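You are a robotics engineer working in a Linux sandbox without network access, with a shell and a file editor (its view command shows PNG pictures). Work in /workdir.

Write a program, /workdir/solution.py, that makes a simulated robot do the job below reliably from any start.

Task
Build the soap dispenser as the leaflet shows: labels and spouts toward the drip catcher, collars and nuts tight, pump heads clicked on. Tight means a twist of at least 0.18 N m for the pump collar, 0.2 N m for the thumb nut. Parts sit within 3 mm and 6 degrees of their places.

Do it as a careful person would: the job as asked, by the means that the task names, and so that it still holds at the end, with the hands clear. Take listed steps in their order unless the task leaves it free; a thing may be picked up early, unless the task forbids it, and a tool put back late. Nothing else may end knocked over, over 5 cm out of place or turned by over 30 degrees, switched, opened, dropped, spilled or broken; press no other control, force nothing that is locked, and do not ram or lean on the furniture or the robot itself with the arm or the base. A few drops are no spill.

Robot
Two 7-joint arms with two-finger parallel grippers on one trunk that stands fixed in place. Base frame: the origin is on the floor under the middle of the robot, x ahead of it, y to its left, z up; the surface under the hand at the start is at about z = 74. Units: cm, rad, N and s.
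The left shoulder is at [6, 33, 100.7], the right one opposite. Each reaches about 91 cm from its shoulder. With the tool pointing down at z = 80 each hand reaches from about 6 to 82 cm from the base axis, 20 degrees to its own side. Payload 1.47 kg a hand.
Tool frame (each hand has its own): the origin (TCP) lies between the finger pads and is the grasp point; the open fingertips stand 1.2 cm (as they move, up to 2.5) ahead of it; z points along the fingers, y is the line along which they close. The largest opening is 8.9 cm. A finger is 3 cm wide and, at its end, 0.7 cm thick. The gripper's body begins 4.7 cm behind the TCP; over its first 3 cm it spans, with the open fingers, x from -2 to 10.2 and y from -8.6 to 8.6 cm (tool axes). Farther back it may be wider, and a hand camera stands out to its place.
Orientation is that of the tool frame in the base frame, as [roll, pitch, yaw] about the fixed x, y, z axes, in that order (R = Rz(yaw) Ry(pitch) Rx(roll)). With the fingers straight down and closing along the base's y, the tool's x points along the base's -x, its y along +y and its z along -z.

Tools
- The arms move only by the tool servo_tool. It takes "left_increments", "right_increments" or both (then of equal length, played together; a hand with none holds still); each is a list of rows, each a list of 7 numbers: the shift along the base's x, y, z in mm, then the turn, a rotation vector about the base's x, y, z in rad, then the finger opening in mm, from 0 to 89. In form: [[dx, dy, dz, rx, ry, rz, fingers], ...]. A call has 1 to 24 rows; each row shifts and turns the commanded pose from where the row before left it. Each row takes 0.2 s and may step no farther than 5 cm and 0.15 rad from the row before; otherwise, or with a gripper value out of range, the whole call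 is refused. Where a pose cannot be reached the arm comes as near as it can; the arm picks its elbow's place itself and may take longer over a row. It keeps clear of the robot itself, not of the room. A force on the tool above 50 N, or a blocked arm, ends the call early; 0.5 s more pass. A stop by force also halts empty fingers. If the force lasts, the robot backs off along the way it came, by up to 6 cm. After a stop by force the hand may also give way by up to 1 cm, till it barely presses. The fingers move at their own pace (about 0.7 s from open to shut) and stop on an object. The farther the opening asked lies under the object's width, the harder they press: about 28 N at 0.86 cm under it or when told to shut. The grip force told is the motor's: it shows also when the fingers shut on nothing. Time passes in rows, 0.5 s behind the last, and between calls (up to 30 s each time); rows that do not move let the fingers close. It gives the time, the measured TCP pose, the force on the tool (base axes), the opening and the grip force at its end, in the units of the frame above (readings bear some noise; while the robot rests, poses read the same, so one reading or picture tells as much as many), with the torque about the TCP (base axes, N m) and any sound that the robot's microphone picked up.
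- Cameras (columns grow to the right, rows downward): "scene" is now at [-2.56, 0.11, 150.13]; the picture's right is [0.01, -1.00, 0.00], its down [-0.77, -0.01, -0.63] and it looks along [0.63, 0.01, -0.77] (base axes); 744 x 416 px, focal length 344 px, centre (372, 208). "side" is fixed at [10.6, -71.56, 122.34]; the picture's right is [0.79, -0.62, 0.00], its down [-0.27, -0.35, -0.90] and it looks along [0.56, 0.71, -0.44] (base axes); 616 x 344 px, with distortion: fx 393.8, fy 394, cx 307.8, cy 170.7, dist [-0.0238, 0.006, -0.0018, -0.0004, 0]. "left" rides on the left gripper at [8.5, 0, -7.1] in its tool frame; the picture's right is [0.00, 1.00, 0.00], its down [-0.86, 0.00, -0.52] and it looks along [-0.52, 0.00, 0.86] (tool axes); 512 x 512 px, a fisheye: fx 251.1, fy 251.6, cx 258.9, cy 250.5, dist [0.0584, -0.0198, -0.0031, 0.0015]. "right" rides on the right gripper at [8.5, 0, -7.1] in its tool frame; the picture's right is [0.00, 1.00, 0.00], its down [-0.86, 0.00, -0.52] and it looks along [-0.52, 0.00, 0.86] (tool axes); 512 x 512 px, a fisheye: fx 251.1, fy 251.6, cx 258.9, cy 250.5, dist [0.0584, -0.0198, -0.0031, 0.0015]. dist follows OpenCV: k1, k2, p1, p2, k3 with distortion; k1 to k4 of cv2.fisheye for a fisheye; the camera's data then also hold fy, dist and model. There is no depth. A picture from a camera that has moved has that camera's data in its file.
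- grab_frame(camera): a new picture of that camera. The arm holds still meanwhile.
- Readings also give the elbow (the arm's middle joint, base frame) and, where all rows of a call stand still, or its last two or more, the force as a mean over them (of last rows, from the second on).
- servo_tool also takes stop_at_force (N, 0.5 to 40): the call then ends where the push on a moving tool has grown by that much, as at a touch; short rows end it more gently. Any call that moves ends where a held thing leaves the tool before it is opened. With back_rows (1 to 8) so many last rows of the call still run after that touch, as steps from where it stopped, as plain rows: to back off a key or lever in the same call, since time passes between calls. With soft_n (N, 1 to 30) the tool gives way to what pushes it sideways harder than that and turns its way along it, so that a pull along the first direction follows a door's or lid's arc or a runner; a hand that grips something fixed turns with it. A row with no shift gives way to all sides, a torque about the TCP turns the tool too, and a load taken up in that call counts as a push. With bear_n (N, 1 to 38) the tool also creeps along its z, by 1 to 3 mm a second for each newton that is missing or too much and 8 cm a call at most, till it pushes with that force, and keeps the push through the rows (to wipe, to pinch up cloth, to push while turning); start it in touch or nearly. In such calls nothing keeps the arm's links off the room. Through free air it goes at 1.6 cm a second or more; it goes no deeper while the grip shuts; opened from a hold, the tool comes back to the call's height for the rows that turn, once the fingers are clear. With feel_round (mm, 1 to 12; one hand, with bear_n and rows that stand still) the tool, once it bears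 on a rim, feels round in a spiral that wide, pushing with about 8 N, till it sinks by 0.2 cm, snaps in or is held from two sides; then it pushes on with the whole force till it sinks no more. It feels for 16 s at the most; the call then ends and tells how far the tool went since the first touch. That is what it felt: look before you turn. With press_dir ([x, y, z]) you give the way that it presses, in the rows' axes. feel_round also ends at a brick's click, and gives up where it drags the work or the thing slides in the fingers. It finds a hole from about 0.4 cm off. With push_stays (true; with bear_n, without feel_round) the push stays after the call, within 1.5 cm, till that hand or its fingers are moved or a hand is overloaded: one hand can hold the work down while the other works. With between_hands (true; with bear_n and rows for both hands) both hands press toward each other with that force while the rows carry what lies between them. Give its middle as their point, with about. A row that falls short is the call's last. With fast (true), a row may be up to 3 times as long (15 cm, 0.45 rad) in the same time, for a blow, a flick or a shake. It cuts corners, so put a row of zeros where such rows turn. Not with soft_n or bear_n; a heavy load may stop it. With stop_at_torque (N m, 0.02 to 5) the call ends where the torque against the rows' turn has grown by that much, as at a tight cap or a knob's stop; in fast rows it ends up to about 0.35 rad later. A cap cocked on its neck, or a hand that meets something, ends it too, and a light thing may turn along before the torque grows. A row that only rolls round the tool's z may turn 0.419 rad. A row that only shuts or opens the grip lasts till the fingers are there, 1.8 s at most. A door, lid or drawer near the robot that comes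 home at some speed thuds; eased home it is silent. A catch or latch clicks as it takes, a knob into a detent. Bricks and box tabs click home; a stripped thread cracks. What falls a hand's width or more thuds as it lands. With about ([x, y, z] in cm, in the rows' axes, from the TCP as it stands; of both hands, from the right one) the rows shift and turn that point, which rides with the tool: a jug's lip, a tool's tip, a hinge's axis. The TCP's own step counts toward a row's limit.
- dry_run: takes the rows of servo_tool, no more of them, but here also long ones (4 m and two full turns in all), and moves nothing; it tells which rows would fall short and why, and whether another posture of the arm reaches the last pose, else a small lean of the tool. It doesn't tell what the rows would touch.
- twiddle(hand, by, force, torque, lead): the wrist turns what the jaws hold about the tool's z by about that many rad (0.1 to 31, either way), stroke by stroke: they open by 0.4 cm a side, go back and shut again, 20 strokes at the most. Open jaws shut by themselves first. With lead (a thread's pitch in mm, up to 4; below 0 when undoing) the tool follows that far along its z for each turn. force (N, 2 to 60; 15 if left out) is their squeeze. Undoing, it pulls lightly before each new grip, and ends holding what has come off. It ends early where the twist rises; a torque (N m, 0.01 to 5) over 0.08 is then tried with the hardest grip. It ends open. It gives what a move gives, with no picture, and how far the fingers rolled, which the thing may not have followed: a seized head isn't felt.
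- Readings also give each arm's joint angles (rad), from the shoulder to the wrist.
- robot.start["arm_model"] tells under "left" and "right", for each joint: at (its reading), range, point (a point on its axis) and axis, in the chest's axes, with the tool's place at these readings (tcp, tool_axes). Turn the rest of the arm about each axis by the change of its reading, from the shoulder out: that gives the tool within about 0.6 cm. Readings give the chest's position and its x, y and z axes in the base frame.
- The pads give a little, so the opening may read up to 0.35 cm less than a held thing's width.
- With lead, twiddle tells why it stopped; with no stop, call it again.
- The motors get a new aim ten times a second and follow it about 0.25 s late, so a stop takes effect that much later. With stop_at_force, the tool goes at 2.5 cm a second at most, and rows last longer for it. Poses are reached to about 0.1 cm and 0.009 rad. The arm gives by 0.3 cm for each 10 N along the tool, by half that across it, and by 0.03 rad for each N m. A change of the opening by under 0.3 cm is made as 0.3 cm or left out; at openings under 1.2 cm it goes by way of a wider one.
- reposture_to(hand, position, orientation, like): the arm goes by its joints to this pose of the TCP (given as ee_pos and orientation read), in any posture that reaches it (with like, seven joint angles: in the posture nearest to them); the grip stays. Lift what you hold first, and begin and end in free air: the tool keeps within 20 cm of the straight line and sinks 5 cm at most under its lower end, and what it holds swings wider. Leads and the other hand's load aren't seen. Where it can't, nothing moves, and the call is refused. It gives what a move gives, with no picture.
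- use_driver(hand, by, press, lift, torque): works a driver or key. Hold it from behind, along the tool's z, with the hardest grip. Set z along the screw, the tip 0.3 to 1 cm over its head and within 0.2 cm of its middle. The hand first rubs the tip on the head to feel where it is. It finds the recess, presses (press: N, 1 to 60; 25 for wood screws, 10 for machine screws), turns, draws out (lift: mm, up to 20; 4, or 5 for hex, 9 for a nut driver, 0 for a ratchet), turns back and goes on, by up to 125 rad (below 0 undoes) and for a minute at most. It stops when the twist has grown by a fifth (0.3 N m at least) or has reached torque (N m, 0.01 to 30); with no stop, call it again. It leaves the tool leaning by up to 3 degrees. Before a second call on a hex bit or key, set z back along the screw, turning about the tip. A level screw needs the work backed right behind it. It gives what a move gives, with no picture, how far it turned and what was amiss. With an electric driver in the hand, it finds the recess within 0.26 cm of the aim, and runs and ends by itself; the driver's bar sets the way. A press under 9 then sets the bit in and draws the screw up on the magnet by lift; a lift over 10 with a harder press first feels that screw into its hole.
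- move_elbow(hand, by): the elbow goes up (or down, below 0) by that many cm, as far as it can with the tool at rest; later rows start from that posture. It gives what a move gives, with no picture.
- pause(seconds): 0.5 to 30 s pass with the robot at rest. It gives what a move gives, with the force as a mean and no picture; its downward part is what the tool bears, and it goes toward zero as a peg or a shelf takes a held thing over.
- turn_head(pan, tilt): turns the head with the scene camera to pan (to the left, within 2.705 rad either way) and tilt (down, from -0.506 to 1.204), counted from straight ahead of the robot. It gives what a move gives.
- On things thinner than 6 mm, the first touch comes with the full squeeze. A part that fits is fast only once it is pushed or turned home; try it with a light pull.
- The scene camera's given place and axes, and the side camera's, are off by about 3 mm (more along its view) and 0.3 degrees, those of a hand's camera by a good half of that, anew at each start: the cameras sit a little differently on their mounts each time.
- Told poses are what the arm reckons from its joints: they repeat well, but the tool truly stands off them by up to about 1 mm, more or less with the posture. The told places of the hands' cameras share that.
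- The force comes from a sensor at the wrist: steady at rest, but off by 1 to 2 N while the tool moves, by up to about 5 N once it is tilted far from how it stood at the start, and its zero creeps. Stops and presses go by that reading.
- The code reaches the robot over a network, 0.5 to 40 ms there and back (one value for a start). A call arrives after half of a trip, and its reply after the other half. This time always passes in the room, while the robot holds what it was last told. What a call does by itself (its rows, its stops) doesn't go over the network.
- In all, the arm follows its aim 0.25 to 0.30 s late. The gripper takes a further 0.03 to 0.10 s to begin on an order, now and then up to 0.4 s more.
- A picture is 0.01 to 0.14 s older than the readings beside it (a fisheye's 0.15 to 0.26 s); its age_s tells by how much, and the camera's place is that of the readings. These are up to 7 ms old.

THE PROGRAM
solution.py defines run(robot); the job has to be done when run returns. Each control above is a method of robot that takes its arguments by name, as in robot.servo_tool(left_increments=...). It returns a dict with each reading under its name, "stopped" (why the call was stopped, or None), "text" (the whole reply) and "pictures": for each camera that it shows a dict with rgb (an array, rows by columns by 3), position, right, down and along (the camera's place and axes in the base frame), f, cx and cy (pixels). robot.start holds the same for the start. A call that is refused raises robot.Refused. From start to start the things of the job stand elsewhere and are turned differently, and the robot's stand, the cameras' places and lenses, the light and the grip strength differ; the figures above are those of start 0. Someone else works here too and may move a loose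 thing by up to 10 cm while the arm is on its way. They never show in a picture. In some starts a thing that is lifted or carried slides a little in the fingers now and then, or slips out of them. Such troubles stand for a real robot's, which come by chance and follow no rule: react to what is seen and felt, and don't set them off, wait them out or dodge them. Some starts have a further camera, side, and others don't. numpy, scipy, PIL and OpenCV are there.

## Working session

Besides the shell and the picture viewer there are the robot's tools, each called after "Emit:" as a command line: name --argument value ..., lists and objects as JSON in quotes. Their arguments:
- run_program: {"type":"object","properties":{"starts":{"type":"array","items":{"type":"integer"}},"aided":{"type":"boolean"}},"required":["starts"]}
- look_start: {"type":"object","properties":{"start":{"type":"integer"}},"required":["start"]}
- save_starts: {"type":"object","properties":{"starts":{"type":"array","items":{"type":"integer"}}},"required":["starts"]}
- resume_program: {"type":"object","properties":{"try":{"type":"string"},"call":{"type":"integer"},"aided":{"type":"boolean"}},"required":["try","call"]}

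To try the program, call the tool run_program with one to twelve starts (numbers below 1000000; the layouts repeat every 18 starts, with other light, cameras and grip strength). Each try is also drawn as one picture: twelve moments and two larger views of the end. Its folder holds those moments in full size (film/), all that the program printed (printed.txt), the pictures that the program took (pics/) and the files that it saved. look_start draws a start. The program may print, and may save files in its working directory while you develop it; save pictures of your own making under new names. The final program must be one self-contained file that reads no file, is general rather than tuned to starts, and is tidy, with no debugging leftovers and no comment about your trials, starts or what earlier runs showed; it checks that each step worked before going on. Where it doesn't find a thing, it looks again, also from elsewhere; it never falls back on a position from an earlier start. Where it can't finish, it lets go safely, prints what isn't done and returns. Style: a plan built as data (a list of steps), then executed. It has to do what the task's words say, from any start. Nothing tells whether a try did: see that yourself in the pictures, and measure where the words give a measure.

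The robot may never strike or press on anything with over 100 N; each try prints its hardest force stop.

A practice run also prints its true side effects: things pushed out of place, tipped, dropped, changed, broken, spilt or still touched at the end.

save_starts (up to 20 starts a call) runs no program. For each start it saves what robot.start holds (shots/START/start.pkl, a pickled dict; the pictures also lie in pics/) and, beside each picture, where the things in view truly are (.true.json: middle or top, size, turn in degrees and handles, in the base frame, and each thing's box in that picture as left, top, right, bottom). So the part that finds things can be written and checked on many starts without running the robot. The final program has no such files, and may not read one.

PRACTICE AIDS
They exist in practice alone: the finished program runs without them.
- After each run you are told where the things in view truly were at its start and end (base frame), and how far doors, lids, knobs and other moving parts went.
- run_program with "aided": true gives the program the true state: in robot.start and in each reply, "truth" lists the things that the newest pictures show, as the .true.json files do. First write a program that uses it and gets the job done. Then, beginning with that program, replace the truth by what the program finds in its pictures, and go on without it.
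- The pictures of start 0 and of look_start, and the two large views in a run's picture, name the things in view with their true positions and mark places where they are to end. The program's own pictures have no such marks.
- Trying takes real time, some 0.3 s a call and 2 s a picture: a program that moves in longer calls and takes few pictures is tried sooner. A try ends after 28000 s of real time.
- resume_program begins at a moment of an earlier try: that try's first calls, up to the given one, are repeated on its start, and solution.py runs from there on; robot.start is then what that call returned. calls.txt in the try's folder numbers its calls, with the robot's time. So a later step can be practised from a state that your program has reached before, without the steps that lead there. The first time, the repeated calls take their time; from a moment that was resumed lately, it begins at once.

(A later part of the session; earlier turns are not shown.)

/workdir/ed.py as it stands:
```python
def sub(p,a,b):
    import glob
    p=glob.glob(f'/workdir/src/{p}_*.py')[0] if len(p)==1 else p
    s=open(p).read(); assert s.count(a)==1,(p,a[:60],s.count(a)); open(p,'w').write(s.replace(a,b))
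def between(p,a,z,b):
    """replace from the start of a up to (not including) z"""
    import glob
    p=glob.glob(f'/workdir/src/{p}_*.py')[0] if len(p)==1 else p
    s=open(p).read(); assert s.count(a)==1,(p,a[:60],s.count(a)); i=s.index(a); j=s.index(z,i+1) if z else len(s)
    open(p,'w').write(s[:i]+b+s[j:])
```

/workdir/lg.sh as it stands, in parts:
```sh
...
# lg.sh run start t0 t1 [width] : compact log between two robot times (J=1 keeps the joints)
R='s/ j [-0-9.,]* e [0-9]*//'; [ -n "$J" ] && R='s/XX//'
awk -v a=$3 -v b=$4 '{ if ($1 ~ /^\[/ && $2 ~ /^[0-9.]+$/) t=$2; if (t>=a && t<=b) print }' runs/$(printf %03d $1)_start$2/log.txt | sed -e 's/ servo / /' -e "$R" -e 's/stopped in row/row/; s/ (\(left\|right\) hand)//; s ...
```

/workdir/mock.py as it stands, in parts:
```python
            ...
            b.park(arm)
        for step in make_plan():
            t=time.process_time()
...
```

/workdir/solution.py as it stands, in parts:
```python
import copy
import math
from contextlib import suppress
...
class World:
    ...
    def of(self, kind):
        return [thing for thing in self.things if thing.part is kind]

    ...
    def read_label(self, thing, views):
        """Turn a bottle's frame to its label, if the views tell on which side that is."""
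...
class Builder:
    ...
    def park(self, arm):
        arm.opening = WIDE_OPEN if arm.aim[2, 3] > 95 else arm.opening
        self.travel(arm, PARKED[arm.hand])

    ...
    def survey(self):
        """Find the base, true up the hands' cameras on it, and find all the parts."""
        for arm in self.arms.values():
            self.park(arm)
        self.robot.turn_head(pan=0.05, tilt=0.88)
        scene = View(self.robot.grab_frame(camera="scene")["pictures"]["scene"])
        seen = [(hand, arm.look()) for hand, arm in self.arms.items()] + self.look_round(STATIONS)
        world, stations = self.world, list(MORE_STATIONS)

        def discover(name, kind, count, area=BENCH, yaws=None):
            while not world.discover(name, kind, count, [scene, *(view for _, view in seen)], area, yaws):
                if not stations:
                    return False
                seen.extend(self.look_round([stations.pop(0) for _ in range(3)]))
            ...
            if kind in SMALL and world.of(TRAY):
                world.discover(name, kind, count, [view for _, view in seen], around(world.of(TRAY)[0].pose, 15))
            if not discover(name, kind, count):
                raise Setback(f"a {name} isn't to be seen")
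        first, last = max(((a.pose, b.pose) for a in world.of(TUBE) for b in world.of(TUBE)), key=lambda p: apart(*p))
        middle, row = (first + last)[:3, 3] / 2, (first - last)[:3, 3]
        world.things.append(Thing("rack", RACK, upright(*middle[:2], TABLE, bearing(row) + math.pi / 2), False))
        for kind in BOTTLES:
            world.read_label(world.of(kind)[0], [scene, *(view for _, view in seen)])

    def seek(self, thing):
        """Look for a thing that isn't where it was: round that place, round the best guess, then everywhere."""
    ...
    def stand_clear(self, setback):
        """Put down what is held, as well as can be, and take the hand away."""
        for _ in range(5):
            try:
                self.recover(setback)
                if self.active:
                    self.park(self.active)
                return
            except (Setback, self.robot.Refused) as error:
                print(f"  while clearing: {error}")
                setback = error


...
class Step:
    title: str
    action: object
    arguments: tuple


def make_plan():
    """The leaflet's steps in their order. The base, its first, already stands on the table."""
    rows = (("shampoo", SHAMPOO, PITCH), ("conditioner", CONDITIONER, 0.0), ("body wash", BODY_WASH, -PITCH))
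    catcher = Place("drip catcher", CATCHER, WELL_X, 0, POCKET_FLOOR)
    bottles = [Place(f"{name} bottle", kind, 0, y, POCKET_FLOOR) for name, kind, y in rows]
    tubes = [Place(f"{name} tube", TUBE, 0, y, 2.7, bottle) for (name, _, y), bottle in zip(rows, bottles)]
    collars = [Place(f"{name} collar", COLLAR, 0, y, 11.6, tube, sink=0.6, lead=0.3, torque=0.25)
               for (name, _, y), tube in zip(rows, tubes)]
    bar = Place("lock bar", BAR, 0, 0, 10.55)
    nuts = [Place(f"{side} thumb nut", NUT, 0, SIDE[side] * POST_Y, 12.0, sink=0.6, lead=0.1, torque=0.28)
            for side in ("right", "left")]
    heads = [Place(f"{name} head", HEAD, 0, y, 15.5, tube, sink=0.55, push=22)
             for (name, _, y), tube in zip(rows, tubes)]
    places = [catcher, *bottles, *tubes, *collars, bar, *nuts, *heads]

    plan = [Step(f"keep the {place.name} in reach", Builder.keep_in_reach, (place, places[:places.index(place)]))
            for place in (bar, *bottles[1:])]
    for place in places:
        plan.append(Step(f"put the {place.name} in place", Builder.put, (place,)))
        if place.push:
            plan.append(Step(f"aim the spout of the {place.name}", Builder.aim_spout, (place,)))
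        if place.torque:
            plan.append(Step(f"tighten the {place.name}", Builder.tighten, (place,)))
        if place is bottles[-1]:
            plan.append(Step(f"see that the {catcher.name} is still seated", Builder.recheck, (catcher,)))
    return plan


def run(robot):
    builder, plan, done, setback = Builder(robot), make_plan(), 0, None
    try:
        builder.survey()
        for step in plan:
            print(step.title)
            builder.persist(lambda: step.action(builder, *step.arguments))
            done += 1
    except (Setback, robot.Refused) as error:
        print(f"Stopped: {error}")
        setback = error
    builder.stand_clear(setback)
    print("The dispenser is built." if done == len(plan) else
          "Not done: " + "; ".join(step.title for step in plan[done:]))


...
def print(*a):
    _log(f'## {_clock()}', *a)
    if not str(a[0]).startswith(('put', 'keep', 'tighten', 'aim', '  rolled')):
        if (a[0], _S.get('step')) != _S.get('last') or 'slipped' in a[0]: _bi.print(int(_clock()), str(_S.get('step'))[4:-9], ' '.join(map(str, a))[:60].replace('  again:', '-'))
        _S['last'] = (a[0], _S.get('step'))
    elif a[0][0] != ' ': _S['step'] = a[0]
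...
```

```bash
cd /workdir; cat src/d_parts.py; cat build.sh
```

```text
# ---------------------------------------------------------------- the things of the job (cm)

TRAY_FLOOR = 0.4
RACK_FLOOR = 0.6
PITCH = 7.0
POST_Y = 12.5
WELL_X = -6.1
POCKET_FLOOR = 1.2


@dataclass(frozen=True)
class Tint:
    """Ranges of brightness, redness and blueness, as logs against the table's wood."""
    light: tuple
    red: tuple = (-0.21, -0.12)
    blue: tuple = (0.2, 0.38)

    def likeness(self, colours):
        low, high = np.array([self.light, self.red, self.blue]).T
        excess = np.maximum(np.maximum(low - colours, colours - high), 0) / (0.2, 0.05, 0.07)
        return np.exp(-(excess ** 2).sum(-1))


BROWN = Tint((-1.3, -0.55), (0.25, 0.45), (-0.45, -0.05))
CREAM = Tint((0.0, 0.5), (-0.14, -0.09), (0.1, 0.19))
GREEN = Tint((-1.1, -0.1), (-0.7, -0.35), (-0.1, 0.15))
GLARING = (Tint((-1.5, 0.1), (0.12, 0.5), (-0.5, 0.05)), replace(CREAM, light=(-0.4, 0.7)),     # the same, lying
           Tint((-1.5, 0.2), (-0.8, -0.29), (-0.1, 0.25)))
GOLD = Tint((-1.1, 0.7), (-0.2, 0.12), (-0.9, -0.2))
PALE = Tint((-0.05, 0.9))
GREY = Tint((-0.8, 0.9))
DARK = Tint((-1.8, -0.15), blue=(0.2, 0.45))


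@dataclass(frozen=True, eq=False)
class Kind:
    """What a thing looks like. Face and beside are points on its top and just off it."""
    shape: Shape
    tint: Tint
    face: np.ndarray
    beside: np.ndarray
    period: float
    cell: float = 0.3
    standing: "Kind" = None    # for a part that has fallen over, its kind when upright

    @property
    def part(self):
        return self.standing or self

    @property
    def attitude(self):
        return self.shape.attitude if self.standing else np.eye(4)

    @property
    def twists(self):
        return np.eye(6)[[0, 1, 5] if self.period else [0, 1]]


def spots(z, *prisms):
    return np.vstack([prism.rim(z)[:, :3] for prism in prisms])


def base_kind():
    pockets = [block(2.77, 2.77, 0, 3.2, 0, k * PITCH) for k in (-1, 0, 1)]
    plate = block(6.25, 14.5, 0, POCKET_FLOOR, -2.75)
    well, wall = block(2.1, 10.1, 0, 1.8, WELL_X), block(2.5, 10.55, 0, 1.8, WELL_X)
    posts = [cylinder(radius, 0, top, 0, y) for y in (-POST_Y, POST_Y)
             for radius, top in ((0.7, 10.55), (0.3, 12.65))]
    shape = Shape((block(3.2, 10.2, 0, 3.2), plate, wall, *posts),
                  (*(pocket.rim(3.2, -1) for pocket in pockets), well.rim(1.8, -1), wall.rim(1.8, 1),
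                   plate.rim(POCKET_FLOOR, -1)))
    face = spots(POCKET_FLOOR, block(1, 9, 0, 0, WELL_X), *(block(5, 0.8, 0, 0, -2.75, y) for y in (-13, 13)))
    return Kind(shape, DARK, face, spots(POCKET_FLOOR, block(8, 16, 0, 0, -2.75)), 2 * math.pi)


def leaflet_kind():
    """An A3 sheet that leans back by 30 degrees on its stand."""
    sheet, slope = block(14.9, 21.0, 0, 0, 14.9).rim(0, 1), turn((0, -rad(60), 0))
    rim = np.column_stack([sheet[:, :3] @ slope.T + 0.55 * UP, sheet[:, 3:6] @ slope.T, sheet[:, 6]])
    stairs = [block((20 - front) / 2, 21.3, 0, (front + 2) * math.sqrt(3), (20 + front) / 2)
              for front in np.arange(-0.5, 14, 1.5)]
    beside = block(0.4, 20, 0, 0, -1.2), block(1, 0.5, 0, 0, 1, -23), block(1, 0.5, 0, 0, 1, 23)
    return Kind(Shape(tuple(stairs), (rim,), opaque=False), PALE,
                spots(0.55, block(0.4, 20, 0, 0, 1.2)), spots(0.55, *beside), 2 * math.pi)


def tray_kind():
    walls = [block(0.15, 13, 0, 1.4, x) for x in (-9.85, 9.85)]
    walls += [block(10, 0.15, 0, 1.4, 0, y) for y in (-12.85, 12.85)]
    shape = Shape((block(10, 13, 0, TRAY_FLOOR), *walls), (Prism(9.72, 12.72, 1, 0, 0).rim(1.4, -1),))
    return Kind(shape, GREY, spots(1, block(9, 12, 0, 0)), spots(1, block(11, 14, 0, 0)), math.pi)


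def rack_kind():
    """The tubes' rack is never searched for: it stands where they do."""
    shape = Shape((block(1.6, 8.0, 0, 5.3), block(3.1, 8.3, 0, 0.6)), ())
    return Kind(shape, BROWN, np.zeros((0, 3)), np.zeros((0, 3)), math.pi)


def bottle_kind(tint):
    body, neck = Pebble(2.67, 2.67, 0.38, 0.12, 9.2), cylinder(1.25, 9.2, 10.95)
    rims = neck.rim(10.95), cylinder(0.63, 0, 0).rim(10.95, -1)
    return Kind(Shape((body, neck), rims, (0, 1), soft_rims=(body.rim(9.0),)), tint,
                spots(9.2, block(2.1, 2.1, 0, 0)), spots(9.2, block(3.5, 3.5, 0, 0)), math.pi / 2)


def tube_kind():
    stem, body, flange = cylinder(0.4, 11.3, 13.5), cylinder(0.7, 9.8, 11.3), cylinder(1.22, 9.5, 9.8)
    shape = Shape((stem, body, flange, cylinder(0.58, 6.7, 9.5), cylinder(0.28, 0, 6.7)),
                  (stem.rim(13.5), body.rim(11.3), flange.rim(9.8)), (0, 1, 3))
    return Kind(shape, PALE, spots(9.8, cylinder(0.9, 0, 0)), spots(9.8, cylinder(1.8, 0, 0)), 0, 0.15)


def ring_kind(tint, radius, foot, top, hole):
    ring = cylinder(radius, foot, top)
    shape = Shape((ring, cylinder(hole + 0.3, 0, top)),
                  (ring.rim(top), ring.rim(foot), cylinder(hole, 0, 0).rim(top)), (0,))
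    return Kind(shape, tint, spots(top, cylinder((radius + hole) / 2, 0, 0)),
                spots(top, cylinder(radius + 0.6, 0, 0)), 0, 0.15)


def head_kind():
    cap, spout = cylinder(1.18, 0, 2.1), block(2.0, 0.35, 1.55, 2.0, -3.2)
    shape = Shape((cap, spout), (cap.rim(2.1), cap.rim(0), spout.rim(2.0), spout.rim(1.55)), (0,))
    return Kind(shape, DARK, spots(2.0, cylinder(0.7, 0, 0), block(1.7, 0.1, 0, 0, -3.2)),
                spots(2.0, block(3.9, 1.8, 0, 0, -2)), 2 * math.pi, 0.15)


def bar_kind():
    plate = block(2.5, 14.0, 0, 0.9)
    holes = [cylinder(1.76, 0, 0, 0, k * PITCH) for k in (-1, 0, 1)]
    holes += [cylinder(0.34, 0, 0, 0, y) for y in (-POST_Y, POST_Y)]
    shape = Shape((plate,), (plate.rim(0.9), plate.rim(0), *(hole.rim(0.9) for hole in holes)))
    return Kind(shape, GREY, spots(0.9, *(block(1.6, 0.8, 0, 0, 0, y) for y in (-10.5, -3.5, 3.5, 10.5))),
                spots(0.9, block(3.4, 14.9, 0, 0)), math.pi)


def catcher_kind():
    dish = block(2.0, 10.0, 0, 1.6)
    shape = Shape((dish,), (dish.rim(1.6, 1), dish.rim(0), block(1.74, 9.75, 0, 0).rim(1.6, -1)))
    return Kind(shape, PALE, spots(1.6, block(0.8, 8.8, 0, 0)), spots(1.6, block(3.0, 11.0, 0, 0)), math.pi)


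def fallen_bottle_kind(bottle, tint):
    shape = tipped(bottle.shape, frame((-4.66, 0, 2.67), turn((0, rad(90), 0))))
    face = spots(5.34, block(0.8, 2, 0, 0, -3.2), block(0.2, 2, 0, 0, 3.8))
    return Kind(shape, tint, face, spots(5.34, block(5.4, 3.5, 0, 0)), 2 * math.pi, standing=bottle)


def fallen_tube_kind(tube):
    """It rests on its tip and its flange."""
    shape = tipped(replace(tube.shape, outlined=(0, 1, 3, 4)), frame((-6.7, 0, 0.28), turn((0, rad(84.4), 0))))
    return Kind(shape, PALE, spots(1.0, block(3, 0.2, 0, 0, 3.3)), spots(1.0, block(7.5, 1.7, 0, 0)),
                2 * math.pi, 0.2, tube)


def tipped_ring_kinds(ring, bore, hub=None):
    """A ring on its side, and upside down. The bore and the hub are the radii that show at its foot."""
    body = ring.shape.solids[0]
    radius, length = body.corner, body.top - body.foot
    shape = replace(ring.shape, rims=(*ring.shape.rims, cylinder(bore, 0, 0).rim(0)))
    if hub:
        hub = cylinder(hub, 0, body.foot)
        shape = Shape((body, hub), (*shape.rims, hub.rim(0), hub.rim(body.foot)), (0, 1))
    side = tipped(shape, frame((length / 2 - body.top, 0, radius), turn((0, rad(90), 0))))
    flipped = tipped(shape, frame(body.top * UP, turn((0, math.pi, 0))))
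    return (Kind(side, ring.tint, spots(radius + 0.65, block(length / 4, radius / 2, 0, 0)),
                 spots(radius + 0.65, block(length / 2 + 1, radius + 0.6, 0, 0)), 2 * math.pi, 0.15, ring),
            replace(ring, shape=flipped, standing=ring))


BASE, LEAFLET, TRAY, RACK = base_kind(), leaflet_kind(), tray_kind(), rack_kind()
SHAMPOO, CONDITIONER, BODY_WASH = BOTTLES = tuple(map(bottle_kind, (BROWN, CREAM, GREEN)))
CATCHER, TUBE, BAR, HEAD = catcher_kind(), tube_kind(), bar_kind(), head_kind()
COLLAR, NUT = RINGS = ring_kind(GREY, 1.59, 0, 1.7, 0.75), ring_kind(GOLD, 1.32, 0.45, 1.4, 0.33)
SMALL = (COLLAR, NUT, HEAD)
FALLEN = {TUBE: fallen_tube_kind(TUBE), **dict(zip(BOTTLES, map(fallen_bottle_kind, BOTTLES, GLARING)))}
FLIPPED = {}
FALLEN[COLLAR], FLIPPED[COLLAR] = tipped_ring_kinds(COLLAR, 1.3)
FALLEN[NUT], FLIPPED[NUT] = tipped_ring_kinds(NUT, 0.33, 0.66)
#!/bin/bash
cd /workdir; cat src/[a-k]_*.py > solution.py; [ "$1" = d ] && cat debug.py >> solution.py; [ -n "$2" ] && cat $2 >> solution.py; python -c "import ast;ast.parse(open('solution.py').read())" && wc -l solution.py
```

```bash
cd /workdir; grep -h "twidd" runs/037_start133/log.txt | sed -e 's/ j [-0-9.,]* e [0-9]*//' | grep -i "torque\|stopped" | grep -v "no stop" | cut -c1-330 | grep -i "asked\|twist" | head -8; grep -h "bear=2[28]" runs/037_start133/log.txt | sed -e 's/ j [-0-9.,]* e [0-9]*//' | cut -c1-260 | head -4; cat runs/037_start133/printed.txt | head; cat runs/037_start*/log.txt | grep -o "heard[^|]*" | cut -c1-60 | sort | uniq -c | sort -rn | head
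```

```text
[200] 517.9 l twidd n0 by=4.2 lead=3 torq=0.25 p 69.97,2.12,87.87 a -42.5,0.8,0.1 F -0.1,0.1,-0.1 w 4.84 fingers rolled: 0.192 strokes: 2 stopped: the twist at the wrist rose to the torque asked for
[225] 629.0 r twidd n0 by=15 lead=3 torq=0.25 p 69.98,-4.94,87.97 a 0.1,-0.4,-0.4 F -0.6,-0.2,-0.5 w 4.96 fingers rolled: 12.741 strokes: 7 stopped: the twist at the wrist rose to the torque asked for
[251] 751.5 r twidd n0 by=15 lead=3 torq=0.25 p 69.94,-11.94,87.88 a -10,0.4,-0.2 F -0.5,-0.5,-0.9 w 4.93 fingers rolled: 12.566 strokes: 7 stopped: the twist at the wrist rose to the torque asked for
[299] 1003.7 r twidd n0 by=15 lead=1 torq=0.28 p 70,-17.44,88.27 a 34.2,0.6,0.1 F -0.9,-0.1,-0.9 w 3.84 fingers rolled: 8.203 strokes: 5 stopped: the twist at the wrist rose to the torque asked for
[329] 1218.4 l twidd n0 by=15 lead=1 torq=0.28 p 70.04,7.56,88.07 a -16.6,-0.6,-0.5 F 0.4,-0.1,0.2 w 3.81 fingers rolled: 8.221 strokes: 5 stopped: the twist at the wrist rose to the torque asked for
[346] 1255.8 r servo n6 bear=22 p 70.02,2,92.26 a -0.1,15.9,0.5 F -4.6,-2.4,16.3 w 2.41 heard: snap
[363] 1291.7 r servo n6 bear=22 p 70.14,-4.94,92.02 a 19.8,6,-0.1 F -4.5,-2.7,16.5 w 2.41 heard: snap
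[380] 1325.1 r servo n6 bear=22 p 70.18,-11.97,91.93 a -0.1,0.8,0.4 F -5.4,-2.9,18 w 2.35 heard: snap
277 the body wash bottle see that the drip catcher is still seated
1334 the spout of the body  The dispenser is built.
cpu 39
     36 heard: snap
```

View /workdir/runs/037_start131/film.png

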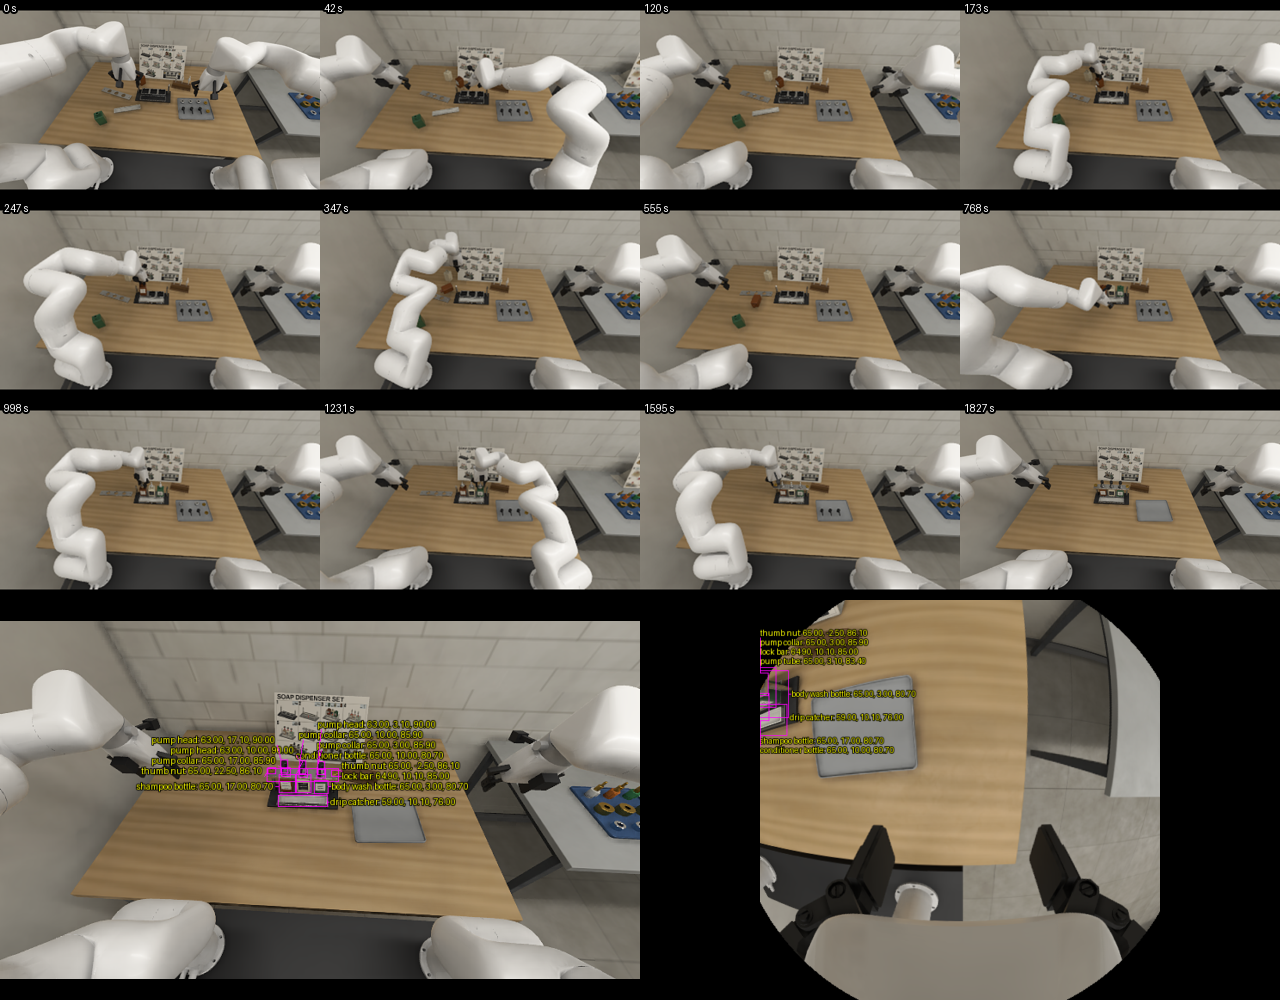

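```bash
cd /workdir; cat > e1.py <<'E'
from ed import *
sub('a','import copy\n','''"""Builds the soap dispenser that the leaflet shows.

The parts are found by fitting their shapes to the hands' pictures. The job is a list of steps (see make_plan);
each step checks its own result and is tried again after a setback. Units are cm, rad and N.
"""
import copy
''')
sub('j','''        """Find the base, true up the hands' cameras on it, and find all the parts."""
        for arm in self.arms.values():
            self.park(arm)
''','''        """Find the base, true up the hands' cameras on it, and find all the parts."""
        for arm in self.arms.values():
            self.park(arm)
        self.world = World()
''')
sub('j','''            world.read_label(world.of(kind)[0], [scene, *(view for _, view in seen)])
''','''            world.read_label(world.of(kind)[0], [scene, *(view for _, view in seen)])
        return True
''')
sub('k','''    arguments: tuple
''','''    arguments: tuple = ()
''')
sub('k','''    plan = [Step(f"keep the {place.name} in reach", Builder.keep_in_reach, (place, places[:places.index(place)]))
            for place in (bar, *bottles[1:])]
''','''    plan = [Step("find the base and the parts", Builder.survey)]
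    plan += [Step(f"keep the {place.name} in reach", Builder.keep_in_reach, (place, places[:places.index(place)]))
             for place in (bar, *bottles[1:])]
''')
sub('k','''        builder.survey()
''','')
sub('k','''    except (Setback, robot.Refused) as error:
        print(f"Stopped: {error}")''','''    except Exception as error:
        print(f"Stopped: {error!r}")''')
sub('j','''            except (Setback, self.robot.Refused) as error:
                print(f"  while clearing: {error}")''','''            except Exception as error:
                print(f"  while clearing: {error!r}")''')
sub('mock.py','for step in make_plan():','for step in make_plan()[1:]:')
sub('rmock.py','for step in make_plan():','for step in make_plan()[1:]:')
E
python e1.py; ./build.sh; awk 'length>120' solution.py | wc -l; python mock.py 3 7 | tail -4; cp -r src src_038; grep -n -i "truth\|debug\|pickle\|open(" solution.py | head; python - <<'E'
import ast,re
s=open('/workdir/solution.py').read(); t=ast.parse(s)
names=[n.name for n in ast.walk(t) if isinstance(n,(ast.FunctionDef,ast.ClassDef))]+[x.id for n in t.body if isinstance(n,ast.Assign) for tg in n.targets for x in ast.walk(tg) if isinstance(x,ast.Name)]+[a.asname or a.name for n in t.body if isinstance(n,(ast.Import,ast.ImportFrom)) for a in n.names]
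print([n for n in set(names) if len(re.findall(r'\b'+n+r'\b',s))<2])
E
```

```text
2201 solution.py
0
   J7 -2.944115360618264
   rows 1967 calls 207 cpu 5
== start 7
   rows 1944 calls 203 cpu 5
['run']
```

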